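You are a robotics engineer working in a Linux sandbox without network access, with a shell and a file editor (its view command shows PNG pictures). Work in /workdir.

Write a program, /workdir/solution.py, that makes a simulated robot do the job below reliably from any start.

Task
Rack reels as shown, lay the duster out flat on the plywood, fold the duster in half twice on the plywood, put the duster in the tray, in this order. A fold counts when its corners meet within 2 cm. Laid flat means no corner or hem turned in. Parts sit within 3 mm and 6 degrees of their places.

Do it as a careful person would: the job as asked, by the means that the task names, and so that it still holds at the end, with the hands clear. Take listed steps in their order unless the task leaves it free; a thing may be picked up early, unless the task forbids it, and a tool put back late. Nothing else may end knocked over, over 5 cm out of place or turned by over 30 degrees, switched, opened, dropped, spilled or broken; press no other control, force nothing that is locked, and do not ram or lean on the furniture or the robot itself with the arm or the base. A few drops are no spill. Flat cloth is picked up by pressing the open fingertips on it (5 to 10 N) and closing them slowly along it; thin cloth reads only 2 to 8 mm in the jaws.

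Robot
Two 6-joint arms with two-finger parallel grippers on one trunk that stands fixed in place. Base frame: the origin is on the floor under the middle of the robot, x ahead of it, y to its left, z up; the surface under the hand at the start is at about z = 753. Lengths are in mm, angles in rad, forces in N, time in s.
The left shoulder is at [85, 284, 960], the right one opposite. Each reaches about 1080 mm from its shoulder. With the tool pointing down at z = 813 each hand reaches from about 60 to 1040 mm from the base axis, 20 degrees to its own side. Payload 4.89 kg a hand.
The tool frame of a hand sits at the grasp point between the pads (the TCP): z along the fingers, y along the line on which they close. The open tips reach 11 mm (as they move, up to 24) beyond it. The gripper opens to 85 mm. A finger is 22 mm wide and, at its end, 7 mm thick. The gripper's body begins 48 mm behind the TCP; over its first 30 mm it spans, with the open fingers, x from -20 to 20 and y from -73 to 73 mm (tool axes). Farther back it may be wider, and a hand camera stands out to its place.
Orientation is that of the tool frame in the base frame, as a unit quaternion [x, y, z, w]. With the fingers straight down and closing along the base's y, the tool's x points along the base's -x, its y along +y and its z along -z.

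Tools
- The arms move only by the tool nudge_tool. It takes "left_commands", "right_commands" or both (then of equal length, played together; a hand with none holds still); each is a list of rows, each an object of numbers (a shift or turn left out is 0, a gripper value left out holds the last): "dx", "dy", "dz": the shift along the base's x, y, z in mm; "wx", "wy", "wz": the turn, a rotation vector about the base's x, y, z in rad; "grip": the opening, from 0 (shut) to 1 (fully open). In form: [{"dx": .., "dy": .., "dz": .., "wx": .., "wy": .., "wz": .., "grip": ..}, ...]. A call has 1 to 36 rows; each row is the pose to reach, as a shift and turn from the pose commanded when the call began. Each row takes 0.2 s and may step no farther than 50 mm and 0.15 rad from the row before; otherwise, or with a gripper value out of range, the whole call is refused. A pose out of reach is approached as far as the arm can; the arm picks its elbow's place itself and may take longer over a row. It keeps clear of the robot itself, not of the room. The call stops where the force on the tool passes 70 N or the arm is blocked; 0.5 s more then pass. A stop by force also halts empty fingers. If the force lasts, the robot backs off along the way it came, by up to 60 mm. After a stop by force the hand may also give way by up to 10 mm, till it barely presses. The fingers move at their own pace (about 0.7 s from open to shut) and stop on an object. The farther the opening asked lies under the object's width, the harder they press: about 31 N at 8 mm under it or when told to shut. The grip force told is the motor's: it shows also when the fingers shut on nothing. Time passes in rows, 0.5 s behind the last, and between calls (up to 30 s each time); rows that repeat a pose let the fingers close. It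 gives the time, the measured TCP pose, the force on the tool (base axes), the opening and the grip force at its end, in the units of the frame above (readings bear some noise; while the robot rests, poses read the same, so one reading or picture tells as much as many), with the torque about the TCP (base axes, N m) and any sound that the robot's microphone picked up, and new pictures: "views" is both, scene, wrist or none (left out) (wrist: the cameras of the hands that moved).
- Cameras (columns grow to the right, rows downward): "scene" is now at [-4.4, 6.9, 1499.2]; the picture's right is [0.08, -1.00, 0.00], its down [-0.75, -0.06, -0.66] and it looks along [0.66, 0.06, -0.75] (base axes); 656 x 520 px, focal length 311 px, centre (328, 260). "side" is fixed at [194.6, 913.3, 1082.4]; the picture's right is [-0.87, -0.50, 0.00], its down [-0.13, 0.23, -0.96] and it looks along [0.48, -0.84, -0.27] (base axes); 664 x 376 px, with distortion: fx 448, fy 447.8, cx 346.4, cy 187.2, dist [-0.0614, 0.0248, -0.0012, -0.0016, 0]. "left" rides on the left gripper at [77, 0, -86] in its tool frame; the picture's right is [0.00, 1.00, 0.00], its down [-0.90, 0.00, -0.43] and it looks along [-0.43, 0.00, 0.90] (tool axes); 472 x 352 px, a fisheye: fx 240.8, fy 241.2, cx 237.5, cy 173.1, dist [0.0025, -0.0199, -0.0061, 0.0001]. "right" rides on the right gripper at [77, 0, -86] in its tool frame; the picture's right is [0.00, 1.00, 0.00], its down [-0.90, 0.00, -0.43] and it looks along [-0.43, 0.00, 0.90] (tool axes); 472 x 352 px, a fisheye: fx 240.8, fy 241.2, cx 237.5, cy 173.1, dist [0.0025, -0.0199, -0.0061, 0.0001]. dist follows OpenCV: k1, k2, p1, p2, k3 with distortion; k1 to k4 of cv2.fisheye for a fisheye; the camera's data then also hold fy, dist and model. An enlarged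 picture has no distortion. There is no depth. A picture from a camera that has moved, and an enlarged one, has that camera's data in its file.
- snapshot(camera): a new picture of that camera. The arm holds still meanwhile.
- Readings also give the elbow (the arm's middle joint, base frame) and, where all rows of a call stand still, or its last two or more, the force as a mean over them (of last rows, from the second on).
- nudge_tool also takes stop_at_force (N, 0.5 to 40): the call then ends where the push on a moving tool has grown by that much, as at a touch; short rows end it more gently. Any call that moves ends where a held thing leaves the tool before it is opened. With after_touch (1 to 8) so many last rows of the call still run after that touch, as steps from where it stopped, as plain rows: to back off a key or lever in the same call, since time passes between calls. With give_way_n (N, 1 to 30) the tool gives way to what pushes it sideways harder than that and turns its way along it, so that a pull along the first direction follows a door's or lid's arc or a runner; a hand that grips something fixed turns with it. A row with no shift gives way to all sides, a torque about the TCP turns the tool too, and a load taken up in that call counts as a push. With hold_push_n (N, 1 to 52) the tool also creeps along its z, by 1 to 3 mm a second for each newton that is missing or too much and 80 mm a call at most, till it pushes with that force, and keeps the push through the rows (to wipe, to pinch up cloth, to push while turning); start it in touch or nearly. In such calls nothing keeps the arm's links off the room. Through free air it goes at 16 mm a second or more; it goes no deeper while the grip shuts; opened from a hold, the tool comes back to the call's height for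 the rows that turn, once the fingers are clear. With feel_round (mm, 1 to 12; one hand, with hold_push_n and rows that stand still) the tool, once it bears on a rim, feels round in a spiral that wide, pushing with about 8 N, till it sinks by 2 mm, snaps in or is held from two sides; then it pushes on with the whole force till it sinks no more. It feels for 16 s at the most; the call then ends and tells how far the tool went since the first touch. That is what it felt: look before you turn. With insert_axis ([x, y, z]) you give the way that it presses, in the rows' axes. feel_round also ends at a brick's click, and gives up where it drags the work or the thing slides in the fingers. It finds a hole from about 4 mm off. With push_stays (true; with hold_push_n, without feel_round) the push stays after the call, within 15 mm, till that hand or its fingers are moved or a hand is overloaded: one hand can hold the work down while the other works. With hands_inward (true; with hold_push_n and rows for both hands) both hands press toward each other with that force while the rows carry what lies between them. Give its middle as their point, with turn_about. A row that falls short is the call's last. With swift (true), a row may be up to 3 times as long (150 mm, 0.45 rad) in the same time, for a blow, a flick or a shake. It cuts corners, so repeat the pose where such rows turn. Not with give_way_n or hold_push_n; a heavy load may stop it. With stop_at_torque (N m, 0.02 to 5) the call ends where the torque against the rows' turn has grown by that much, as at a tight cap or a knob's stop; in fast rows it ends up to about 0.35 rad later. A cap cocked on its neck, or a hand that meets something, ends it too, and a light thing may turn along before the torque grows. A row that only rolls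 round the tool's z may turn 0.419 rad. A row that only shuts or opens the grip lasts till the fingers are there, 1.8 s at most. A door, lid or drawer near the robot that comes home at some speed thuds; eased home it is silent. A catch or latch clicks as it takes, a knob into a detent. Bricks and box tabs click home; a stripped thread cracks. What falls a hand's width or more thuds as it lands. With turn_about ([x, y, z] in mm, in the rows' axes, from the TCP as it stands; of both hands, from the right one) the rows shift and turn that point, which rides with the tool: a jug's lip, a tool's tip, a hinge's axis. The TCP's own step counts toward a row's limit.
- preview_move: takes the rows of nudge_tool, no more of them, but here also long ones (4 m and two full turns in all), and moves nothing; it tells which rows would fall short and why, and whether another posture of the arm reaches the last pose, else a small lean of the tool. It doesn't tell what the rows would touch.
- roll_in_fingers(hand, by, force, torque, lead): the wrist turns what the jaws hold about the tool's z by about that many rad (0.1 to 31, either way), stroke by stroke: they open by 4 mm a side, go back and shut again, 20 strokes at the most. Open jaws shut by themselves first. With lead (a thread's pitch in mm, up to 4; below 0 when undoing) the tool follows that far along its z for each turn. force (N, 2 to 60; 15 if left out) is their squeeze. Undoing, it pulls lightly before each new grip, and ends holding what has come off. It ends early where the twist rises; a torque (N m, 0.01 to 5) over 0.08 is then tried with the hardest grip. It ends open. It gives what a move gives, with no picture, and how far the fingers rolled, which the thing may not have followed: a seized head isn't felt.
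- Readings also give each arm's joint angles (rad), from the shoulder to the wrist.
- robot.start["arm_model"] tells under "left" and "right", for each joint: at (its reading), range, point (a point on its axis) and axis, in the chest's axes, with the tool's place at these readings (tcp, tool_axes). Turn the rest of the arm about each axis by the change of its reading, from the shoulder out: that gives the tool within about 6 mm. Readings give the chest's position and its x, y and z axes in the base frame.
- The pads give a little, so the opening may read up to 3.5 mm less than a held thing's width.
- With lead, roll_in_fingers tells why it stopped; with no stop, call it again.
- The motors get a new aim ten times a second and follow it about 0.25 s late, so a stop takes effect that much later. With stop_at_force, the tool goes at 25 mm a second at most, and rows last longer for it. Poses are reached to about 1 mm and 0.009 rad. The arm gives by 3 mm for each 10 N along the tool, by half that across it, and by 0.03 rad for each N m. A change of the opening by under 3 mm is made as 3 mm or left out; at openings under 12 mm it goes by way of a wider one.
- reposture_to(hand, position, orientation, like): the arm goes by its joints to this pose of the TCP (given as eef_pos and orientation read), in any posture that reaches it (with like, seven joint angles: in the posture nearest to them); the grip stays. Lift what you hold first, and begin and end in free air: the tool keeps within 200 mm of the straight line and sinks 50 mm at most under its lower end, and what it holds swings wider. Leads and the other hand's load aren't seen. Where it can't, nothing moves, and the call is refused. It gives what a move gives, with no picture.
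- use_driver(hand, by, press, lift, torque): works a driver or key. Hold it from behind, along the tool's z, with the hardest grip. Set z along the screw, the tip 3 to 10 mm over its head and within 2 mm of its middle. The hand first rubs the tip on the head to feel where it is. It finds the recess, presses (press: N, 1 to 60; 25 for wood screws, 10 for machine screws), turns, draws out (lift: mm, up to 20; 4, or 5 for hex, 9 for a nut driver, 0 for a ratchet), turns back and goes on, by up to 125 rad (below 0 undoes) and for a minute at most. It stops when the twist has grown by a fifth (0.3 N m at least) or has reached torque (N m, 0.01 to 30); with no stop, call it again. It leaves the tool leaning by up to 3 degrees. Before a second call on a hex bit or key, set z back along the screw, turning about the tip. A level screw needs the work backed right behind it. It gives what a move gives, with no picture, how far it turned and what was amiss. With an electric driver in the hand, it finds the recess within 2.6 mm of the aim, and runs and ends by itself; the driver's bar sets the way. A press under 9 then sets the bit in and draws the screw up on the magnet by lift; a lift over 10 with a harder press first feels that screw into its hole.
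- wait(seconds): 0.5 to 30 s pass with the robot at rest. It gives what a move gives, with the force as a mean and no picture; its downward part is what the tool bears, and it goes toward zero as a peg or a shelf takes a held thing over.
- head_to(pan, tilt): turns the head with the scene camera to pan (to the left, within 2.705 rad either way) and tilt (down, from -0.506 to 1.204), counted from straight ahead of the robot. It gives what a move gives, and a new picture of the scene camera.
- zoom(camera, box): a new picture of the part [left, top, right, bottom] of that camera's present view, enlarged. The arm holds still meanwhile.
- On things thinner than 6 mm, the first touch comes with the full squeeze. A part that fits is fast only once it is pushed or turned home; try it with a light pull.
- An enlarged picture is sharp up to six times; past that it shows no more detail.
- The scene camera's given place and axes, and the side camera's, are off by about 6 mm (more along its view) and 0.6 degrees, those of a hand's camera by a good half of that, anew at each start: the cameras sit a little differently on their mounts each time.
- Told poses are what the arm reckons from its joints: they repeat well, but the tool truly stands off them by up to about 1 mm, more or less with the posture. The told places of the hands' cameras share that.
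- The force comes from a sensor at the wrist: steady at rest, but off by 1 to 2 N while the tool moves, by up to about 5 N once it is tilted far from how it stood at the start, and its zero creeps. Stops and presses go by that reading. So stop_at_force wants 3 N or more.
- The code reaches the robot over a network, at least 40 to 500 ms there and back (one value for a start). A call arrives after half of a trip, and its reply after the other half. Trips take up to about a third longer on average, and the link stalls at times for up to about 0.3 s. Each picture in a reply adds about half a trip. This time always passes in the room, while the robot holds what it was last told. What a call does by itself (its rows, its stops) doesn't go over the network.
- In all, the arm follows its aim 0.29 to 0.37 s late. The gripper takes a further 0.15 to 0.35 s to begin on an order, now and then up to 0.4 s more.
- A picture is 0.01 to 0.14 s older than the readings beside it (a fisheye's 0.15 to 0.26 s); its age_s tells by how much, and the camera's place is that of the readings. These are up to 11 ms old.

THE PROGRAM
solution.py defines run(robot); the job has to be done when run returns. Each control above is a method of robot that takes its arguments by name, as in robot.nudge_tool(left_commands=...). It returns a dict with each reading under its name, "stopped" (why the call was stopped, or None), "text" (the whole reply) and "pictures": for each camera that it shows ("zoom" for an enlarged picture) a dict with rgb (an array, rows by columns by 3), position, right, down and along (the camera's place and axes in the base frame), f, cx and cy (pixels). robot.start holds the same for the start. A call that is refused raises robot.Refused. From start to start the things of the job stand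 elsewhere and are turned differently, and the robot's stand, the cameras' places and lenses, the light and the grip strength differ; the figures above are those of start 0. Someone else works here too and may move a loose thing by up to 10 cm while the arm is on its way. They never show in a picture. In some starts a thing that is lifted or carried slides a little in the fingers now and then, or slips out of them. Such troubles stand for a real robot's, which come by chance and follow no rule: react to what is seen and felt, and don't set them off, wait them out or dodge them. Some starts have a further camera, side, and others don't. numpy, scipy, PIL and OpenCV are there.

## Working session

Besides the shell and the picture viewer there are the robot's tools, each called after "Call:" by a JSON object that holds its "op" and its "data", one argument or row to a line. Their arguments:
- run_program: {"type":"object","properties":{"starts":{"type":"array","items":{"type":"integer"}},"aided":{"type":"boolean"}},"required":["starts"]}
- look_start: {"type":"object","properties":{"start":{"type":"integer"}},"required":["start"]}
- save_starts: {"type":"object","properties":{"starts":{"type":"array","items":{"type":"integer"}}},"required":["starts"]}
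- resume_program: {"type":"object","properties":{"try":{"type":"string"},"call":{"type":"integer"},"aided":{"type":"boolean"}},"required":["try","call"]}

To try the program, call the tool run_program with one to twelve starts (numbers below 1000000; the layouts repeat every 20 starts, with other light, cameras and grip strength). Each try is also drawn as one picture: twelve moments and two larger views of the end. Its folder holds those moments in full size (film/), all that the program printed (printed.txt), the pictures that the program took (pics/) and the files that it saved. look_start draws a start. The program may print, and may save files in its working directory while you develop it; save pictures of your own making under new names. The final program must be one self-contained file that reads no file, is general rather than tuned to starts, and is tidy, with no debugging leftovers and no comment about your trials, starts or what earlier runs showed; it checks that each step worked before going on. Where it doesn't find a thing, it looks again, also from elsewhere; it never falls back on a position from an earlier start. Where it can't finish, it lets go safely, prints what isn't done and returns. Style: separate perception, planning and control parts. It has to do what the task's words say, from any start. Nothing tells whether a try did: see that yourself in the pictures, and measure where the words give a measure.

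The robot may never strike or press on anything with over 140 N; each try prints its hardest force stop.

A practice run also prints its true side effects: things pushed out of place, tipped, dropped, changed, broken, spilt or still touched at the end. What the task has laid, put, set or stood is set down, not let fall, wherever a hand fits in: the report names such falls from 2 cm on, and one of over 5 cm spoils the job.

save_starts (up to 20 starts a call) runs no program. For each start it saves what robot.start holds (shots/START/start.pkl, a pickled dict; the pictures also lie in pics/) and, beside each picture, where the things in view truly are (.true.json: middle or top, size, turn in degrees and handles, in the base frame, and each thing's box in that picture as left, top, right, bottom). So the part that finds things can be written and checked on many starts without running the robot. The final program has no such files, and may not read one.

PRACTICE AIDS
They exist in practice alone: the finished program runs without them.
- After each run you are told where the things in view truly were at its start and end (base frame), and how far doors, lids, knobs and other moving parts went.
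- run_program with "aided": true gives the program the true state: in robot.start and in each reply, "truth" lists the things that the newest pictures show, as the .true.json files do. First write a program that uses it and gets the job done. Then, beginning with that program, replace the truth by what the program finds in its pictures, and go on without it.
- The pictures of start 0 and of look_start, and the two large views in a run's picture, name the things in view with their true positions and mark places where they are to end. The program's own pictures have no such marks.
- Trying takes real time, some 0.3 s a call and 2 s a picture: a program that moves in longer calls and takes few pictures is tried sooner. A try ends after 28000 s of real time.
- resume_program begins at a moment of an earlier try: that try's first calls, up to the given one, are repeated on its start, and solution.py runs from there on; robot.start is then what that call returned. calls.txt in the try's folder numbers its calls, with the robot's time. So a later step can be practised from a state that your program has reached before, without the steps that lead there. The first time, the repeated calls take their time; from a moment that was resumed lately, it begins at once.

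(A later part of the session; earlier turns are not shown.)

```bash
cd /workdir; sed -n 1,520p solution.py
```

```text
"""Rack the reels, lay the duster out flat, fold it twice and put it in the tray.

The file has four parts: perception (pictures to places), planning (places to hand poses),
control (hand poses to robot calls) and the job, which runs the steps and checks each one.
Lengths are in mm, angles in rad, places in the robot's base frame.
"""
import itertools
from dataclasses import dataclass, field, replace

import cv2
import numpy as np
from scipy import ndimage
from scipy.optimize import least_squares
from scipy.spatial.transform import Rotation

# The bench and the things on it.
PLYWOOD_Z = 753.0
TABLE_Z = 750.0
TABLE_COLOUR = (1.095, 1.0, 0.855)  # red, green and blue as shares of green
PLYWOOD_SIZE = (436.0, 416.0)
TRAY_FLOOR_Z = 754.0
TRAY_RIM_Z = 780.0
TRAY_SIDE = 226.0
COLOURS = ("red", "green", "blue")
REEL_SIZES = ("large", "medium", "small")  # the order in which the leaflet stacks them
REEL_RADII = (27.0, 22.0, 17.0)
REEL_HEIGHT = 24.0
HUB_RADIUS = 6.0
RIM_INSET = 0.85  # from a reel's outside to the middle of its bright rim
DISC_RADIUS = 32.0
DISC_Z = 759.0
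PEG_PITCH = 76.0
PEG_TOP_Z = 840.0
DUSTER_SIDE = 312.0
HEAP, FLAT, HALVED, QUARTERED, STOWED = range(5)  # the duster's stages

UP = np.array([0.0, 0.0, 1.0])


def at(xy, z):
    """The point above xy at height z."""
    return np.array([xy[0], xy[1], z], float)


def unit(vector):
    return np.asarray(vector, float) / max(np.linalg.norm(vector), 1e-9)


def heading(angle):
    return np.array([np.cos(angle), np.sin(angle)])


def bearing(vector):
    return float(np.arctan2(vector[1], vector[0]))


def left_of(vector):
    return np.array([-vector[1], vector[0]])


def wrap(angle, period=2 * np.pi):
    return (angle + period / 2) % period - period / 2


def distance(a, b):
    """The level distance between two places."""
    return float(np.hypot(a[0] - b[0], a[1] - b[1]))


def crossing(line, other):
    """Where two level lines meet; each is a point and a direction."""
    return line[0] + line[1] * np.linalg.solve(np.column_stack([line[1], -other[1]]), other[0] - line[0])[0]


def refine(misses, first, steps, tolerance, loss="cauchy"):
    """The values near `first` that make the misses least, and the misses left; `steps` are usual changes."""
    first, steps = np.asarray(first, float), np.asarray(steps, float)
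    fit = least_squares(lambda change: misses(first + change * steps), np.zeros(len(first)), loss=loss,
                        f_scale=tolerance, max_nfev=60)
    return first + fit.x * steps, fit.fun


# ======================================================================================
# Perception: cameras
# ======================================================================================

class View:
    """A picture with its camera. `mend` is a shift and a turn of the camera, in its own axes."""

    def __init__(self, picture, mend=np.zeros(6)):
        self.picture = picture
        self.rgb = picture["rgb"]
        told = np.column_stack([picture["right"], picture["down"], picture["along"]])
        self.position = np.asarray(picture["position"], float) + told @ mend[:3]
        self.axes = told @ Rotation.from_rotvec(mend[3:]).as_matrix()
        self.focal = np.array([picture["f"], picture.get("fy", picture["f"])])
        self.centre = np.array([picture["cx"], picture["cy"]])
        self.fisheye = picture["dist"] if picture.get("model") == "fisheye" else None

    def project(self, points):
        local = (np.asarray(points, float) - self.position) @ self.axes
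        if self.fisheye is None:
            return local[..., :2] / np.maximum(local[..., 2:], 1e-3) * self.focal + self.centre
        off_axis = np.maximum(np.linalg.norm(local[..., :2], axis=-1, keepdims=True), 1e-9)
        angle = np.minimum(np.arctan2(off_axis, local[..., 2:]), 1.4)
        bent = angle * (1 + sum(k * angle ** (2 * i + 2) for i, k in enumerate(self.fisheye)))
        return local[..., :2] / off_axis * bent * self.focal + self.centre

    def on_plane(self, pixels, point, normal=UP):
        """Where the rays through these pixels of an undistorted picture meet a plane."""
        flat = (np.asarray(pixels, float) - self.centre) / self.focal
        rays = np.concatenate([flat, np.ones_like(flat[..., :1])], axis=-1) @ self.axes.T
        reach = ((point - self.position) @ normal) / (rays @ normal)
        return self.position + rays * reach[..., None]

    def sample(self, points):
        """The colours at a 2-D array of points; black where the picture does not reach."""
        pixels = (self.project(points) - 0.5).astype(np.float32)
        return cv2.remap(self.rgb.astype(np.float32), pixels, None, cv2.INTER_LINEAR)


class PlanView:
    """A view redrawn as seen from straight above, true to scale at height z."""

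    def __init__(self, view, centre, half, z, cell=1.0):
        self.corner = np.asarray(centre[:2], float) + half
        self.cell = cell
        count = int(2 * half / cell) + 1
        places = self.place(np.stack(np.meshgrid(np.arange(count), np.arange(count)), axis=-1))
        self.rgb = view.sample(np.dstack([places, np.full((count, count), z)]))
        self.seen = self.rgb.max(axis=2) > 0

    def place(self, cells):
        return self.corner - np.asarray(cells, float)[..., ::-1] * self.cell

    def cells(self, places):
        return (self.corner - np.asarray(places, float)[..., :2])[..., ::-1] / self.cell

    def read(self, image, places):
        cells = self.cells(places)
        return ndimage.map_coordinates(image, [cells[..., 1], cells[..., 0]], order=1)

    def ring_mean(self, image, inner, outer):
        """The mean of the image over a ring round each cell."""
        reach = int(np.ceil(outer / self.cell)) + 1
        radius = np.hypot(*np.mgrid[-reach:reach + 1, -reach:reach + 1]) * self.cell
        kernel = np.clip(np.minimum(radius - inner, outer - radius) / self.cell + 0.5, 0, 1)
        return cv2.filter2D(image, -1, (kernel / kernel.sum()).astype(np.float32))

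    def peaks(self, score, least, apart):
        """The places of the score's local maxima, best first."""
        size = int(2 * apart / self.cell) + 1
        rows, columns = np.nonzero((score >= ndimage.maximum_filter(score, size)) & (score > least))
        order = np.argsort(-score[rows, columns])
        return self.place(np.column_stack([columns, rows])[order])


@dataclass
class Patch:
    """A coloured patch, as the least rectangle round it."""
    middle: np.ndarray
    sides: np.ndarray
    yaw: float  # the bearing of the first side


def find_patches(plan, mask):
    """The patches of a mask, largest first."""
    labels, count = ndimage.label(mask)
    cells = sorted((np.argwhere(labels == label)[:, ::-1] for label in range(1, count + 1)), key=len, reverse=True)
    boxes = [cv2.minAreaRect(plan.place(patch).astype(np.float32)) for patch in cells]
    return [Patch(np.array(middle), np.array(sides), np.radians(angle)) for middle, sides, angle in boxes]


def largest_patch(mask):
    labels, count = ndimage.label(mask)
    return labels == np.argmax(np.bincount(labels[mask], minlength=2)) if count else mask


def closed(mask, radius):
    """The mask with its narrow slits filled, such as the sheen on a fold leaves."""
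    if not mask.any():
        return mask
    return mask | (ndimage.distance_transform_edt(ndimage.distance_transform_edt(~mask) <= radius) > radius + 0.5)


def colour_gains(view):
    """The gains that undo a camera's colour cast, from a view that shows mostly the bare table."""
    rgb = view.rgb.reshape(-1, 3) + 1.0
    return TABLE_COLOUR / np.median(rgb / rgb[:, 1:2], axis=0)


def calibrate(sightings):
    """The mend of a hand camera that makes its sightings of the same circles agree.

    Each sighting is (view, name of the circle, the circle as it was found, its true radius).
    """
    places = {name: circle.centre[:2] for _, name, circle, _ in sightings}
    cross = np.array([[1, 0, 0], [0, 1, 0], [-1, 0, 0], [0, -1, 0]])
    marks = [view.project(circle.centre + cross * circle.radius) for view, _, circle, _ in sightings]
    spread = np.array([4.0, 4.0, 8.0, 0.007, 0.007, 0.007])

    def misses(values):
        found = dict(zip(places, values[6:].reshape(-1, 2)))
        mended = {view: View(view.picture, values[:6] * spread) for view in {s[0] for s in sightings}}
        errors = [values[:6]]
        for (view, name, circle, radius), pixels in zip(sightings, marks):
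            points = mended[view].on_plane(pixels, circle.centre)[:, :2]
            middle = points.mean(axis=0)
            size = np.linalg.norm(points - middle, axis=1).mean()
            errors += [(middle - found[name]) / 0.6, [(size - radius) / 0.25]]
        return np.concatenate(errors)

    first = np.concatenate([np.zeros(6), *places.values()])
    return refine(misses, first, np.ones(len(first)), 1.0, "soft_l1")[0][:6] * spread


# ======================================================================================
# Perception: reels and rack
# ======================================================================================

@dataclass
class Circle:
    centre: np.ndarray
    radius: float
    share: float  # how much of its outline was seen


@dataclass
class Reel:
    colour: int
    size: int
    spokes: float  # the bearing of one of its four spokes
    rim: Circle
    normal: np.ndarray = field(default_factory=UP.copy)

    @property
    def top(self):
        return self.rim.centre

    @property
    def radius(self):
        return REEL_RADII[self.size]


@dataclass
class Rack:
    middle: np.ndarray
    axis: float  # the bearing from the blue peg to the red one
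    levels: list  # how many reels each peg carries

    def peg(self, colour):
        return self.middle + heading(self.axis) * PEG_PITCH * (1 - colour)


def reel_name(colour, size):
    return f"{REEL_SIZES[size]} {COLOURS[colour]} reel"


def tint(rgb, colour):
    """How far one colour channel stands out over the other two."""
    others = np.delete(rgb, colour, axis=-1).max(axis=-1)
    return (rgb[..., colour] - others) / (rgb.mean(axis=-1) + 15)


def whiteness(rgb):
    return rgb.min(axis=-1)


def circle_points(centre, radii, normal=UP, count=72):
    """Points round a centre, as an array of angles by radii; the first angle is along x."""
    first = unit(np.array([1.0, 0, 0]) - normal * normal[0])
    angles = np.arange(count) * 2 * np.pi / count
    ways = np.outer(np.cos(angles), first) + np.outer(np.sin(angles), np.cross(normal, first))
    return centre + ways[:, None, :] * np.asarray(radii, float)[None, :, None]


def rim_ridge(rgb):
    """How much each place along a ray looks like the middle of a reel's bright rim."""
    level = ndimage.gaussian_filter1d(whiteness(rgb), 2.0, axis=1)
    inside, outside = np.roll(level, 9, axis=1), np.roll(level, -9, axis=1)
    return (level - np.maximum((inside + outside) / 2, inside)) / (level.max(axis=1)[:, None] + 15)


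def rim_edge(rgb):
    """How much each place along a ray looks like the inner edge of a rim that is seen from close by."""
    level = ndimage.gaussian_filter1d(whiteness(rgb), 1.0, axis=1)
    return (np.roll(level, -2, axis=1) - np.roll(level, 2, axis=1)) / (level.max(axis=1)[:, None] + 15)


def disc_edge(rgb, colour):
    """How much each place along a ray looks like the edge of a coloured disc."""
    level = ndimage.gaussian_filter1d(tint(rgb, colour), 2.0, axis=1)
    return 1.7 * (np.roll(level, 5, axis=1) - np.roll(level, -5, axis=1))


def trace_circle(view, centre, radius, feature, reach, normal=UP):
    """The points near a circle where rays from its middle meet the feature."""
    points = circle_points(centre, radius + np.arange(-reach - 2.5, reach + 2.6, 0.25), normal)
    rgb = view.sample(points)
    response = feature(rgb)
    rays, best = np.arange(len(points)), response[:, 10:-10].argmax(axis=1) + 10
    return points[rays, best][(response[rays, best] > 0.07) & (rgb.max(axis=2).min(axis=1) > 0)]


def fit_circle(view, centre, radius, feature, reach):
    """The level circle of about this radius near `centre`."""
    circle = Circle(np.array(centre, float), radius, 0.0)
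    for width in (reach, 2.0):
        points = trace_circle(view, circle.centre, circle.radius, feature, width)[:, :2]
        if len(points) < 12:
            return Circle(circle.centre, radius, 0.0)
        grid = np.arange(-width, width + 0.1, 0.5)
        trials = circle.centre[:2] + np.stack(np.meshgrid(grid, grid), axis=-1).reshape(-1, 2)
        off = np.linalg.norm(points - trials[:, None], axis=2) - circle.radius
        first = trials[np.exp(-(off / 1.2) ** 2).sum(axis=1).argmax()]
        fit = least_squares(lambda v: np.linalg.norm(points - v[:2], axis=1) - v[2] * radius, [*first, 1.0],
                            bounds=([-np.inf, -np.inf, 0.92], [np.inf, np.inf, 1.08]), loss="cauchy", f_scale=0.4)
        circle = Circle(at(fit.x, centre[2]), fit.x[2] * radius, np.sum(np.abs(fit.fun) < 0.9) / 72)
    return circle


def read_face(view, top, radius, normal=UP):
    """The colour of a reel's face, how strong it is, the spokes' bearing and how clear they are."""
    rgb = view.sample(circle_points(top, np.linspace(HUB_RADIUS + 3, radius - 4, 8), normal, 240))
    tints = [np.median(tint(rgb, colour)) for colour in range(3)]
    quarter = np.median(whiteness(rgb).reshape(4, 60, -1), axis=0).mean(axis=1)  # a peg may hide one spoke
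    wave = np.fft.rfft(quarter)
    crest = np.fft.rfft(np.maximum(quarter - (quarter.max() + quarter.min()) / 2, 0))
    return int(np.argmax(tints)), max(tints), -np.angle(crest[1]) / 4, abs(wave[1]) / (abs(wave[0]) + 1)


def rim_score(plan, radius):
    """How much each cell looks like the middle of a reel of this radius."""
    level = whiteness(plan.rgb)
    rings = [plan.ring_mean(level, r - 0.6, r + 0.6) for r in radius - RIM_INSET + np.arange(-4, 5)]
    return np.max([(rim - np.maximum((inside + outside) / 2, inside)) / (rim + 15)
                   for inside, rim, outside in zip(rings, rings[3:], rings[6:])], axis=0)


def disc_score(plan, colour):
    """How much each cell looks like the middle of one of the rack's discs."""
    level = np.clip(tint(plan.rgb, colour), -0.1, 0.4)
    return (plan.ring_mean(level, DISC_RADIUS - 4, DISC_RADIUS - 1)
            - plan.ring_mean(level, DISC_RADIUS + 1, DISC_RADIUS + 3))


def read_reel(view, top, size, reach=2.5):
    """The upright reel of this size with its face near `top`, or None."""
    rim = fit_circle(view, top, REEL_RADII[size] - RIM_INSET, rim_ridge, reach)
    colour, strength, spokes, clear = read_face(view, rim.centre, rim.radius + RIM_INSET)
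    return Reel(colour, size, spokes, rim) if rim.share > 0.6 and strength > 0.12 and clear > 0.08 else None


def find_reels(view, centre, half):
    """The reels that stand upright on the table."""
    plan = PlanView(view, centre, half, TABLE_Z + REEL_HEIGHT)
    coloured = np.max([plan.ring_mean(tint(plan.rgb, c), 8, 14) for c in range(3)], axis=0) > 0.1
    found = [read_reel(view, at(place, TABLE_Z + REEL_HEIGHT), size)
             for size, radius in enumerate(REEL_RADII)
             for place in plan.peaks(rim_score(plan, radius) * coloured, 0.12, 12)[:20]]
    reels = []
    for reel in sorted(filter(None, found), key=lambda r: -r.rim.share):
        if all(distance(reel.top, other.top) > 25 for other in reels):
            reels.append(reel)
    return reels


def find_wire(view, centre, half, colour):
    """The patches that can be a reel of this colour, however it lies."""
    plan = PlanView(view, centre, half, TABLE_Z + REEL_HEIGHT)
    patches = find_patches(plan, closed(ndimage.binary_opening(tint(plan.rgb, colour) > 0.35), 5))
    return [patch for patch in patches if patch.sides.min() > 14 and 24 < patch.sides.max() < 100]


def stack_top(level):
    """The height of what lies uppermost on a peg that carries `level` reels."""
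    return DISC_Z + REEL_HEIGHT * level


def read_peg(view, place, colour, levels=(3, 2, 1, 0), reach=4.0):
    """The middle of a peg near `place` and the number of reels on it, or None."""
    for level in levels:
        if level == 0:
            disc = fit_circle(view, at(place, DISC_Z), DISC_RADIUS, lambda rgb: disc_edge(rgb, colour), reach)
            return (disc.centre[:2], 0) if disc.share > 0.55 else None
        reel = read_reel(view, at(place, stack_top(level)), level - 1, reach)
        if reel and reel.colour == colour:
            return reel.top[:2], level
    return None


def find_rack(view, centre, half):
    """The rack, known by a red, a green and a blue disc or stack in a row; or None."""
    pegs = [[], [], []]
    for level in range(4):
        plan = PlanView(view, centre, half, stack_top(level))
        rims = rim_score(plan, REEL_RADII[level - 1]) if level else None
        for colour in range(3):
            if level:
                places = plan.peaks(rims * (plan.ring_mean(tint(plan.rgb, colour), 8, 14) > 0.1), 0.12, 12)
            else:
                places = plan.peaks(disc_score(plan, colour), 0.04, 12)
            pegs[colour] += filter(None, (read_peg(view, place, colour, [level]) for place in places[:5]))
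    racks = []
    for row in itertools.product(*pegs):
        red, green, blue = places = np.array([place for place, _ in row])
        misfit = distance((red + blue) / 2, green) / 2.5 + abs(distance(red, blue) / PEG_PITCH - 2) / 0.12
        if misfit < 1.5:
            racks.append((misfit, Rack(places.mean(axis=0), bearing(red - blue), [])))
    if not racks:
        return None
    rack = min(racks, key=lambda entry: entry[0])[1]
    rack.levels = [max(level for place, level in pegs[c] if distance(place, rack.peg(c)) < 8) for c in range(3)]
    return rack


def on_rack(view, place, peg):
    """Whether what looks like a reel on the table is the disc or the stack of this peg."""
    pixel = view.project(at(place, TABLE_Z + REEL_HEIGHT))
    return any(distance(view.on_plane(pixel, UP * stack_top(level)), peg) < 12 for level in range(4))


def find_held_reel(view, colour, size, top, across):
    """The reel in the jaws, which close along `across`; it may have slid or tipped between them."""
    rim, inner = REEL_RADII[size] - RIM_INSET, REEL_RADII[size] - 2 * RIM_INSET
    along = np.cross(across, UP)
    level = ndimage.gaussian_filter(whiteness(view.rgb).astype(np.float32), 1.5)

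    def placed(values):
        normal = UP * np.cos(values[3]) + along * np.sin(values[3])
        return top + along * values[0] + across * values[1] + UP * values[2], normal

    def contrast(values):
        centre, normal = placed(values)
        pixels = view.project(circle_points(centre, [rim, rim - 3.2, HUB_RADIUS, 3.0], normal, 36))
        band, wire, hub, hole = ndimage.map_coordinates(level, [pixels[..., 1], pixels[..., 0]], order=1).mean(0)
        return band - wire + 0.5 * (hub - hole)

    trials = itertools.product(np.arange(-12, 12.1, 1.5), [-1.5, 0, 1.5], np.arange(-10, 6.1, 2),
                               np.arange(-0.3, 0.31, 0.1))
    values = np.array(max(trials, key=contrast), float)
    for radius, feature, reach in ((rim, rim_ridge, 3.0), (inner, rim_edge, 1.5), (inner, rim_edge, 1.0)):
        centre, normal = placed(values)
        pixels = view.project(trace_circle(view, centre, radius, feature, reach, normal))
        if len(pixels) < 20:
            return None

        def misses(trial):
            middle, face = placed(trial)
            return np.linalg.norm(view.on_plane(pixels, middle, face) - middle, axis=1) - radius

        values, left = refine(misses, values, [1, 1, 1, 0.03], 0.3)
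    centre, normal = placed(values)
    face, _, spokes, _ = read_face(view, centre, REEL_RADII[size], normal)
    circle = Circle(centre, rim, np.sum(np.abs(left) < 0.6) / 72)
    return Reel(colour, size, spokes, circle, normal) if circle.share > 0.5 and face == colour else None


# ======================================================================================
# Perception: duster, plywood and tray
# ======================================================================================

@dataclass
class Outline:
    """The duster as seen from above."""
    plan: PlanView
    mask: np.ndarray
    border: np.ndarray  # points a millimetre apart, anticlockwise

    @property
    def area(self):
        return float(self.mask.sum()) * self.plan.cell ** 2

    @property
    def middle(self):
        return self.plan.place(ndimage.center_of_mass(self.mask)[::-1])

    def corners(self):
        """The four outermost points of a squarish outline: near left, near right, far right, far left."""
        yaw = wrap(np.radians(cv2.minAreaRect(self.border.astype(np.float32))[2]), np.pi / 2)
        ways = heading(yaw + np.pi / 4 * np.array([3, 5, 7, 1])).T
        return self.border[(self.border @ ways.T).argmax(axis=0)]

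    def squared_corners(self):
        """The same four, taken where the straight sides meet, so that no one layer's corner decides."""
        corners, sides = self.corners(), []
        for start, end in zip(corners, np.roll(corners, -1, axis=0)):
            way = unit(end - start)
            along, off = (self.border - start) @ way, (self.border - start) @ left_of(way)
            on_side = (np.abs(along / distance(start, end) - 0.5) < 0.38) & (np.abs(off) < 25)
            slope, offset = np.polyfit(along[on_side], off[on_side], 1)
            sides.append((start + left_of(way) * offset, way + left_of(way) * slope))
        return np.array([crossing(sides[index - 1], sides[index]) for index in range(4)])

    def lies_within(self, middle, size, yaw=0.0):
        offsets = (self.border - middle) @ np.column_stack([heading(yaw), left_of(heading(yaw))])
        return bool(np.all(np.abs(offsets) < np.asarray(size) / 2))

    def has_shape(self, stage):
        """Whether the size fits the stage. A corner or hem turned in makes it less; ends that miss make it more."""
        limits = {FLAT: ((294, 324), (299, 322), (429, 452), (0.99, 1.09)),
                  HALVED: ((296, 330), (140, 159), (336, 360), (0.48, 0.535)),
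                  QUARTERED: ((134, 167), (136, 163), (198, 225), (0.23, 0.261)),
                  STOWED: ((126, 176), (126, 172), (192, 232), (0.21, 0.29))}[stage]
        corners = self.corners()
        sides = np.linalg.norm(corners - np.roll(corners, -1, axis=0), axis=1)
        diagonals = np.linalg.norm(corners[:2] - corners[2:], axis=1)
        measures = sides[::2], sides[1::2], diagonals, self.area / DUSTER_SIDE ** 2
        return all(np.all((low < value) & (value < high)) for value, (low, high) in zip(measures, limits))


@dataclass
class Corner:
    place: np.ndarray
    inward: np.ndarray  # along its diagonal
    doubt: float  # under 1 for a right angle between two straight, red hems


def yellowness(rgb):
    return np.log((rgb[..., 0] + rgb[..., 1]) / 2 + 8) - np.log(rgb[..., 2] + 8)
```

```bash
cd /workdir; sed -n 520,1000p solution.py
```

```text
    return np.log((rgb[..., 0] + rgb[..., 1]) / 2 + 8) - np.log(rgb[..., 2] + 8)


def redness(rgb):
    return np.log(rgb[..., 0] + 8) - np.log(rgb[..., 1] + 8)


def find_duster(view, centre, half, stage=HEAP, cell=1.0):
    """The outline of the largest yellow patch, taken to be as thick as the duster is at this stage; or None."""
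    plan = PlanView(view, centre, half, PLYWOOD_Z + (5, 5, 11, 22, 22)[stage], cell)
    level, red = (ndimage.gaussian_filter(measure(plan.rgb), 0.8) for measure in (yellowness, redness))
    core = ndimage.binary_opening((level > 0.62) & (level - 1.5 * red > 0.33) & (red > -0.1))
    core = largest_patch(closed(core, 9 / cell))
    if core.sum() * cell ** 2 < 8000:
        return None
    away = ndimage.distance_transform_edt(~ndimage.binary_fill_holes(core)) * cell
    ground = np.median(level[(away > 12) & (away < 30) & plan.seen])
    mask = (level > ground + 0.36 * (np.median(level[core]) - ground)) & (away < 15)
    mask = ndimage.binary_fill_holes(largest_patch(closed(ndimage.binary_opening(mask), 9 / cell)))
    contour = max(cv2.findContours(mask.astype(np.uint8), cv2.RETR_EXTERNAL, cv2.CHAIN_APPROX_NONE)[0], key=len)
    border = ndimage.gaussian_filter1d(plan.place(contour[:, 0]), 1.0, axis=0, mode="wrap")
    run = np.concatenate([[0], np.cumsum(np.linalg.norm(np.diff(border, axis=0), axis=1))])
    border = np.column_stack([np.interp(np.arange(run[-1]), run, border[:, axis]) for axis in (0, 1)])
    return Outline(plan, mask, border if cv2.contourArea(border.astype(np.float32), True) > 0 else border[::-1])


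def find_corners(outline):
    """The points of the outline, first those that look most like a corner of the cloth itself."""
    border, red = outline.border, redness(outline.plan.rgb)
    red = red - np.median(red[outline.mask])
    ahead, behind = np.roll(border, -20, axis=0) - border, border - np.roll(border, 20, axis=0)
    bend = wrap(np.arctan2(ahead[:, 1], ahead[:, 0]) - np.arctan2(behind[:, 1], behind[:, 0]))
    corners = []
    for index in np.nonzero((bend > 0.7) & (bend >= ndimage.maximum_filter1d(bend, 31, mode="wrap")))[0]:
        hems, crooked, tints, lengths = [], [], [], []
        for sense in (1, -1):
            points = border[(index + sense * np.arange(4, 110)) % len(border)]
            middle, way = points[:24].mean(axis=0), unit(points[16:24].mean(axis=0) - points[:8].mean(axis=0))
            off = np.abs((points - middle) @ left_of(way))
            inside = points[:24, None] + np.outer(np.arange(1, 8), left_of(way) * sense)
            hems.append((middle, way))
            crooked.append(off[:24].max())
            lengths.append(np.argmax(np.append(off > 1.5 + np.arange(len(off)) * 0.08, True)))
            tints.append(np.median(outline.plan.read(red, inside).max(axis=1)))
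        (_, one), (_, other) = hems
        opening = np.arccos(np.clip(one @ other, -1, 1))
        options = [Corner(border[index], unit(ahead[index] - behind[index]), 2.0 + abs(bend[index] - 2.3))]
        if 0.9 < opening < 2.2:
            place = crossing(*hems)
            doubt = (abs(opening - np.pi / 2) / 0.6 + max(crooked) / 5 + distance(place, border[index]) / 10
                     + max(0.12 - min(tints), 0) / 0.1 + max(140 - sum(lengths), 0) / 100)
            options.append(Corner(place, unit(one + other), doubt))
        corners.append(min(options, key=lambda corner: corner.doubt))
    return sorted(corners, key=lambda corner: corner.doubt)


def find_plywood(view, centre, half):
    """The middle of the bright board that lies square to the robot, or None."""
    plan = PlanView(view, centre, half, PLYWOOD_Z, 2.0)
    level = np.log(plan.rgb[..., :2].mean(axis=-1) + 8)
    both_seen = ndimage.binary_erosion(plan.seen, iterations=4)
    sides = []
    for axis, (across, along) in enumerate((PLYWOOD_SIZE, PLYWOOD_SIZE[::-1])):
        rise = np.clip(np.roll(level, -3, axis) - np.roll(level, 3, axis), -0.3, 0.3) * both_seen
        rise = ndimage.uniform_filter1d(rise, int(along / plan.cell), 1 - axis, mode="constant")
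        reach = int(across / plan.cell / 2)
        sides += [np.roll(rise, reach, axis), -np.roll(rise, -reach, axis)]
    places = plan.peaks(ndimage.gaussian_filter(np.sum(sides, axis=0), 2.0), 0.4, 50)
    return places[0] if len(places) else None


def find_tray(view, centre, half, cell=1.5):
    """The middle and the yaw of the blue tray, or None."""
    plan = PlanView(view, centre, half, TRAY_RIM_Z, cell)
    for patch in find_patches(plan, ndimage.binary_opening(tint(plan.rgb, 2) > 0.18, iterations=2)):
        if np.abs(patch.sides - TRAY_SIDE).max() < 30:
            return patch.middle, wrap(patch.yaw, np.pi / 2)
    return None


# ======================================================================================
# Planning: hand poses
# ======================================================================================

SIDES = {"left": 1, "right": -1}
OPEN = 85.0
CAMERA_AHEAD, CAMERA_BEHIND = 77.0, 86.0  # a hand camera's place along the tool's x and -z
TRAVEL_Z = 895.0  # at this height the fingers and a reel in them pass over the pegs


@dataclass
class Pose:
    """Where a hand is to be; a gap of None leaves the fingers as they are."""
    position: np.ndarray
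    rotation: Rotation
    gap: float = None

    def shifted(self, shift):
        return Pose(self.position + shift, self.rotation, self.gap)

    def raised_to(self, z):
        return Pose(at(self.position, z), self.rotation, self.gap)

    def with_gap(self, gap):
        return Pose(self.position, self.rotation, gap)


def facing_down(yaw):
    """Fingers straight down. At yaw 0 they close along y and the camera is on the robot's side."""
    return Rotation.from_rotvec(UP * yaw) * Rotation.from_quat([0, 1, 0, 0])


def tip_reach(gap):
    """How far the fingertips stand beyond the TCP; they swing on links 57 mm long."""
    return np.sqrt(57.0 ** 2 - max(gap / 2 - 6.3, 0) ** 2) - 33.0


def within_reach(hand, position):
    """The nearest place at that height where the hand can point straight down."""
    foot = np.array([60.0, 420.0 * SIDES[hand]])  # where the arm's upright axis stands
    reach = 100 + np.sqrt(805.0 ** 2 - (position[2] - 718) ** 2)
    return at(foot + unit(position[:2] - foot) * min(distance(position, foot), reach), position[2])


def viewing_pose(hand, target, yaw, height, slant=0.25):
    """The pose whose camera, `height` over the table, has the target a little ahead of it."""
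    place = np.asarray(target[:2]) + heading(yaw) * (CAMERA_AHEAD - slant * height)
    return Pose(within_reach(hand, at(place, TABLE_Z + height - CAMERA_BEHIND)), facing_down(yaw))


def resting_pose(hand):
    """Out of the other arm's way and out of the cameras' view."""
    return Pose(np.array([450.0, 480.0 * SIDES[hand], 1080.0]), facing_down(0), OPEN)


def clearance(tips, yaw, gap, posts):
    """The least room between a downright hand and upright posts (x, y, radius, height of the top)."""
    parts = np.array([  # middle and half size ahead, half size across, underside above the tips
        [0, 11, gap / 2 + 9, 0], [0, 19, gap / 2 + 28, 25], [0, 22, 73, 62], [-CAMERA_AHEAD, 24, 24, 85]])
    posts = np.reshape(posts, (-1, 1, 4))
    offset = posts[..., :2] - tips[:2]
    ahead = np.maximum(np.abs(offset @ heading(yaw) - parts[:, 0]) - parts[:, 1], 0)
    across = np.maximum(np.abs(offset @ left_of(heading(yaw))) - parts[:, 2], 0)
    beside, above = np.hypot(ahead, across) - posts[..., 2], tips[2] + parts[:, 3] - posts[..., 3]
    room = np.where((beside > 0) & (above > 0), np.hypot(beside, above), np.maximum(beside, above))
    return room.min(initial=1000.0)


def rack_posts(rack):
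    """The rack's pegs and what is stacked on them, as posts."""
    pegs = [(*rack.peg(colour), 4.0, PEG_TOP_Z) for colour in range(3)]
    return pegs + [(*rack.peg(colour), REEL_RADII[level], stack_top(level + 1))
                   for colour in range(3) for level in range(rack.levels[colour])]


def grip_depth(size):
    """How far the fingertips reach down a reel's side; a deeper grip on a large one puts the peg in the palm."""
    return 9.5 if size == 0 else 13.0


def plan_reel_grasp(reel, others, rack):
    """The yaw and the pose, still open, that take a reel with most room and the camera on the robot's side."""
    gap = 2 * reel.radius + 18
    tips = reel.top - UP * grip_depth(reel.size)
    posts = rack_posts(rack) + [(*other.top[:2], other.radius, other.top[2]) for other in others]
    yaw = max(np.arange(-1.5, 1.51, 0.05),
              key=lambda y: min(clearance(tips, y, gap, posts), 16) - abs(y) - 14 * max(abs(y) - 0.7, 0))
    return yaw, Pose(tips + UP * tip_reach(2 * reel.radius), facing_down(yaw), gap)


def plan_fallen_grasp(patch, size):
    """The pose that takes a fallen reel across its round, and the lean at which it is to be set down."""
    radius = REEL_RADII[size]
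    yaw = wrap(patch.yaw + np.pi / 2 * np.abs(patch.sides - 2 * radius).argmax(), np.pi)
    tips = at(patch.middle, TABLE_Z + radius - 8)
    grasp = Pose(tips + UP * tip_reach(2 * radius), facing_down(yaw), 2 * radius + 26)
    return grasp, 0.87 if patch.sides.min() < REEL_HEIGHT + 2 else 0.0


def crowds_a_peg(reel, rack):
    return any(distance(reel.top, rack.peg(colour)) < reel.radius + 42 for colour in range(3))


def free_place(spots, reels, rack):
    """The place with most room among the spots where reels have stood."""
    low, high = np.min(spots, axis=0), np.max(spots, axis=0)
    places = [low + (high - low) * shares for shares in itertools.product(np.linspace(0.1, 0.9, 17), repeat=2)]

    def worth(place):
        room = [distance(place, reel.top) - reel.radius for reel in reels]
        room += [distance(place, rack.peg(colour)) - 70 for colour in range(3)]
        return min(*room, 70) - 0.1 * distance(place, (low + high) / 2)

    return max(places, key=worth)


def plan_reel_seat(hand, held, peg, axis):
    """The pose that has the held reel level on its place on a peg, with its spokes square to the rack."""
    level = Rotation.from_rotvec(np.cross(held.normal, UP))
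    turn = Rotation.from_rotvec(UP * wrap(axis - held.spokes, np.pi / 2)) * level
    return Pose(at(peg, stack_top(held.size + 1)) + turn.apply(hand.position - held.top), turn * hand.rotation)


# ======================================================================================
# Planning: the duster
# ======================================================================================

@dataclass
class Pinch:
    """A hold on an edge of the cloth. One fingertip presses on it, and the other sweeps the edge in."""
    tip: np.ndarray  # where the inner fingertip comes down and stays
    inward: np.ndarray
    side: int  # the sign of the tool's y along `inward`
    span: float = 38.0  # the opening at first
    bite: tuple = (1.5, 9.0)  # the openings that tell of a good hold
    scoop: float = 0.0  # how far the outer fingertip keeps below the inner one, to get under several layers

    def pose(self, gap, lean=0.0, shift=0.0):
        """The hand at this opening, with its inner fingertip shifted; a positive lean takes the wrist outward."""
        along = at(self.inward * np.sin(lean), -np.cos(lean))
        across = at(self.inward * np.cos(lean), np.sin(lean))
        axes = np.column_stack([np.cross(across * self.side, along), across * self.side, along])
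        return Pose(self.tip + shift - along * tip_reach(gap) - across * gap / 2, Rotation.from_matrix(axes))

    def lean(self, gap):
        return np.arcsin(min(self.scoop / gap, 0.52))

    def closed_to(self, gap):
        return self.pose(gap, self.lean(gap)).with_gap(gap)

    def closing(self):
        """The rows of a slow closing that ends with the full squeeze."""
        last = 0.8 * self.bite[1]
        gaps = np.linspace(self.span, last, int((self.span - last) / 3.5) + 1)[1:]
        track = [self.closed_to(gap).with_gap(gap if gap > 12 else 0.0) for gap in gaps]
        return track + [track[-1].with_gap(0.0)] * 2

    def opening(self, gap, lean=0.0):
        """The rows that open the jaws away from the inner fingertip and draw them off the cloth."""
        track = [self.pose(wider, lean).with_gap(wider) for wider in gap + np.arange(5, 26, 5)]
        return track + [track[-1].shifted(at(-self.inward * out, up)) for out, up in ((5, 10), (10, 25), (15, 55))]

    def path(self, gap, waypoints):
        """Poses for waypoints of the inner fingertip, each given as a shift inward, a shift upward and a lean."""
        return [self.pose(gap, lean, at(self.inward * inward, up)) for inward, up, lean in waypoints]

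    def arch(self, gap, goal, lean=-0.6, height=100.0):
        """The path that takes the held edge over the cloth until the inner fingertip is at `goal`."""
        return [self.pose(gap, self.lean(gap) * (1 - share) + lean * share,
                          (goal - self.tip) * (1 - np.cos(np.pi * share)) / 2 + UP * height * np.sin(np.pi * share))
                for share in np.linspace(0, 1, 9)[1:]]


@dataclass
class Spread:
    """Two holds to hang the cloth up by."""
    pinches: dict
    sense: float  # which way along x the cloth is trailed out
    sure: bool  # whether these are two neighbouring corners
    cost: float


def corner_pinch(corner, hand, sense):
    """The hold on a corner that closes along the hem that leads to the other hand."""
    along, across = (heading(bearing(corner.inward) + way * sense * SIDES[hand] * np.pi / 4) for way in (1, -1))
    return Pinch(at(corner.place + along * 30 + across * 19, PLYWOOD_Z + 3), along, -SIDES[hand])


def end_pinch(end, hand):
    """The hold on any point of the outline."""
    return Pinch(at(end.place + end.inward * 40, PLYWOOD_Z + 6), end.inward, -SIDES[hand], 46.0, (1.5, 18.0))


def hand_yaw(pinch):
    return bearing(-left_of(pinch.inward * pinch.side))


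def can_reach(hand, pinch):
    return abs(hand_yaw(pinch)) < 2 and distance(within_reach(hand, pinch.tip + UP * 140), pinch.tip) < 1


def has_room(pinch, board, rack):
    """Whether both fingertips come down on the plywood, and the hand keeps clear of the rack."""
    tips = np.array([pinch.tip[:2], pinch.tip[:2] - pinch.inward * pinch.span])
    room = clearance(at(tips.mean(axis=0), PLYWOOD_Z), hand_yaw(pinch), pinch.span, rack_posts(rack))
    return room > 0 and np.all(np.abs(tips - board) < max(PLYWOOD_SIZE) / 2)


def plan_spreads(outline, board, rack):
    """The ways to hang the cloth up by two points of its outline, best first."""
    spreads = []
    for pair in itertools.combinations(find_corners(outline), 2):
        right, left = sorted(pair, key=lambda corner: corner.place[1])
        chord, length = unit(left.place - right.place), distance(left.place, right.place)
        sense = np.sign((outline.middle - left.place) @ left_of(chord))
        pinches = {hand: corner_pinch(end, hand, sense) if end.doubt < 1.5 else end_pinch(end, hand)
                   for hand, end in (("left", left), ("right", right))}
        if (distance(pinches["left"].tip, pinches["right"].tip) > 180 and chord[1] > 0.3
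                and all(can_reach(hand, pinch) and has_room(pinch, board, rack) for hand, pinch in pinches.items())):
            sure = max(left.doubt, right.doubt) < 1.5 and length < DUSTER_SIDE + 20
            turn = max(abs(hand_yaw(pinch)) for pinch in pinches.values())
            cost = left.doubt + right.doubt + 0.2 * turn - 0.4 * sense + abs(length - 290) / 80
            spreads.append(Spread(pinches, sense, sure, cost))
    return sorted(spreads, key=lambda spread: (not spread.sure, spread.cost))


def folding_place(board, rack):
    """The place on the plywood where both arms have most room to fold."""
    beside_rack = min(rack.peg(colour)[1] for colour in range(3)) - 240
    return board + np.clip([650.0, min(beside_rack, -10.0)] - board, [-35, -25], [35, 25])


def spread_holds(middle, sense, apart):
    """The two holds, `apart` from each other, as they are when the cloth lies flat round `middle`."""
    return {hand: Pinch(at(middle + [sense * 135, side * apart / 2], PLYWOOD_Z + 6), np.array([0.0, -side]), -side)
            for hand, side in SIDES.items()}


def spread_path(hand, hold, gap, sense, limits):
    """The hand's poses while the cloth is hung up (the first two) and trailed out to the flat hold.

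    The hand keeps between the `limits` along x, and leans ahead where it has to reach far.
    """
    path = []
    for back, up in ((170, 322), (375, 296), (345, 268), (270, 248), (180, 175), (90, 85), (30, 24), (0, 0)):
        pose = hold.pose(gap, shift=np.array([np.clip(hold.tip[0] - sense * back, *limits) - hold.tip[0], 0, up]))
        lean = distance(pose.position, within_reach(hand, pose.position)) / 200
        path.append(Pose(pose.position, Rotation.from_rotvec([0, -lean, 0]) * pose.rotation))
    return path


def plan_loosening(outline, board, rack, count):
    """A hold for one hand on a cloth that two hands cannot take; each count gives another."""
    pinches = [pinch for pinch in (end_pinch(end, "left") for end in find_corners(outline))
               if has_room(pinch, board, rack)]
    pinches = pinches or [end_pinch(Corner(outline.middle - [0, 17], np.array([0.0, 1.0]), np.inf), "left")]
    pinch = pinches[count % len(pinches)]
    pinch = min((replace(pinch, side=side) for side in (1, -1)), key=lambda option: abs(hand_yaw(option)))
    return "left" if pinch.tip[1] > 0 else "right", pinch


def trailing_path(hand, rotation, board):
    """The path on which one hand hangs the cloth up and trails it out across the plywood."""
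    return [Pose(within_reach(hand, at(board + np.array([130, 100 * SIDES[hand]]) * share, PLYWOOD_Z + up)), rotation)
            for share, up in ((-1, 470), (-0.95, 400), (0, 190), (0.9, 60), (1, 40))]


def plan_first_fold(corners):
    """For each hand, the hold by a far corner and the place by the near corner that it is taken to.

    The upper layer is laid a little to the right, since it takes the shorter way round the second fold.
    """
    near_left, near_right, far_right, far_left = corners
    inward = unit(near_left + near_right - far_left - far_right)
    plan = {}
    for hand, far, near in (("left", far_left, near_left), ("right", far_right, near_right)):
        to_middle = left_of(inward) * SIDES[hand]
        pinch = Pinch(at(far + to_middle * 20 + inward * 30, PLYWOOD_Z + 3), inward, SIDES[hand])
        plan[hand] = pinch, at(near + to_middle * 24 - inward * 27 + left_of(inward) * 5.5, PLYWOOD_Z + 13)
    return plan


def plan_second_fold(corners):
    """For the nearer hand, the hold on the left edge and the place by the right edge that it is taken to."""
    near_left, near_right, far_right, far_left = corners
    inward = unit(near_right + far_right - near_left - far_left)
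    start, end = (near + (far - near) * 0.46 for near, far in ((near_left, far_left), (near_right, far_right)))
    pinch = Pinch(at(start + inward * 30, PLYWOOD_Z + 6), inward, -1, bite=(5.0, 13.0), scoop=7.0)
    hand = "left" if corners[:, 1].mean() > 0 else "right"
    return {hand: (pinch, at(end - inward * 33.5 - left_of(inward) * 4.5, PLYWOOD_Z + 23))}


def packet_pinch(corners, misses):
    """The hold that clamps all four corners of the folded duster; after each miss it takes a deeper bite."""
    _, loose_end, _, folded_end = corners
    inward, depth = unit(folded_end - loose_end), 39 + 4 * min(misses, 3)
    four_layers = (7.1 if misses < 2 else 5.0, 20.0)
    return Pinch(at(loose_end + inward * depth, PLYWOOD_Z + 14), inward, 1, depth + 14.0, four_layers, 14.0)


def hold_in_tray(pinch, tray, yaw):
    """The same hold as it is when the folded duster lies in the tray, with room for the outer finger."""
    inward = heading(yaw + np.pi / 4)
    return replace(pinch, tip=at(tray - inward * 66, TRAY_FLOOR_Z + 30), inward=inward)


PACKET_LIFT = ((10, 50, 0.5), (50, 130, 0.0), (100, 230, 0.0))
PACKET_LANDING = ((160, 214, 0.0), (160, 154, 0.0), (115, 110, 0.0), (52, 54, 0.0), (8, 14, 0.0), (0, 0, 0.0))


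# ======================================================================================
# Control
# ======================================================================================

WIDE_BOX = [90, 5, 385, 250]  # the part of a hand camera's picture that the fingers leave free
CLOSE_BOX = [110, 0, 365, 215]  # the part that shows what lies straight under the camera
NEAR_BOX = [142, 90, 332, 280]  # the part that shows the jaws and what lies under them
ROWS_PER_CALL = 36


class Trouble(Exception):
    """A step did not work; the job looks again and makes another attempt."""


class Arms:
    """Moves the hands through poses and keeps the newest readings."""

    def __init__(self, robot):
        self.robot = robot
        self.reading = robot.start
        self.mend = {hand: np.zeros(6) for hand in SIDES}
        self.gains = {hand: np.ones(3) for hand in SIDES}

    def pose(self, hand):
        return Pose(np.array(self.reading[hand + "_eef_pos"], float),
                    Rotation.from_quat(self.reading[hand + "_orientation"]))

    def gap(self, hand):
        return self.reading[hand + "_finger_gap"]

    def look(self, hand, box=WIDE_BOX):
        picture = self.robot.zoom(camera=hand, box=box)["pictures"]["zoom"]
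        return View({**picture, "rgb": picture["rgb"] * self.gains[hand]}, self.mend[hand])

    def look_round(self, pan):
        return View(self.robot.head_to(pan=pan, tilt=0.8)["pictures"]["scene"])

    def play(self, tracks, **options):
        """Run one pose a row for each hand; tell why the robot stopped early, or None."""
        origins = {hand: self.pose(hand) for hand in tracks}
        count = max(map(len, tracks.values()))
        for first in range(0, count, ROWS_PER_CALL):
            commands = {}
            for hand, track in tracks.items():
                poses = (track + track[-1:] * (count - len(track)))[first:first + ROWS_PER_CALL]
                commands[hand + "_commands"] = [self.row(origins[hand], pose) for pose in poses]
                origins[hand] = poses[-1]
            try:
                self.reading = self.robot.nudge_tool(views="none", **commands, **options)
            except self.robot.Refused as refusal:
                raise Trouble(f"a move was refused: {refusal}") from refusal
            if self.reading["stopped"]:
                break
        return self.reading["stopped"]

    @staticmethod
    def row(origin, pose):
        turn = (pose.rotation * origin.rotation.inv()).as_rotvec()
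        row = dict(zip(("dx", "dy", "dz", "wx", "wy", "wz"), map(float, [*(pose.position - origin.position), *turn])))
        if pose.gap is not None:
            row["grip"] = float(np.clip(pose.gap / OPEN, 0, 1))
        return row

    def tracks(self, paths, step):
        """Cut the hands' paths into rows, so that the hands pass their waypoints together."""
        tracks = {hand: [self.pose(hand)] for hand in paths}
        for goals in zip(*paths.values()):
            legs = [(track, track[-1], goal, goal.position - track[-1].position,
                     (goal.rotation * track[-1].rotation.inv()).as_rotvec())
                    for track, goal in zip(tracks.values(), goals)]
            count = max(int(max(np.linalg.norm(shift) / step, np.linalg.norm(turn) / 0.14)) + 1
                        for *_, shift, turn in legs)
            for track, start, goal, shift, turn in legs:
                track += [Pose(start.position + shift * share, Rotation.from_rotvec(turn * share) * start.rotation,
                               goal.gap) for share in np.arange(1, count + 1) / count]
        return {hand: track[1:] for hand, track in tracks.items()}

    def move(self, step=48.0, rest=0, **paths):
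        """Move through free air, and stand still for `rest` rows at the end."""
        tracks = {hand: track + track[-1:] * rest for hand, track in self.tracks(paths, step).items()}
        stopped = self.play(tracks)
        if stopped:
            raise Trouble(f"a move was cut short: {stopped}")
        for hand, path in paths.items():
            if np.linalg.norm(self.pose(hand).position - path[-1].position) > 12:
                raise Trouble(f"the {hand} hand did not reach its place")

    def feel(self, force, **goals):
        """Move slowly to the goals or to the first touch; tell whether there was one."""
        return bool(self.play(self.tracks({hand: [goal] for hand, goal in goals.items()}, 10.0), stop_at_force=force))
```

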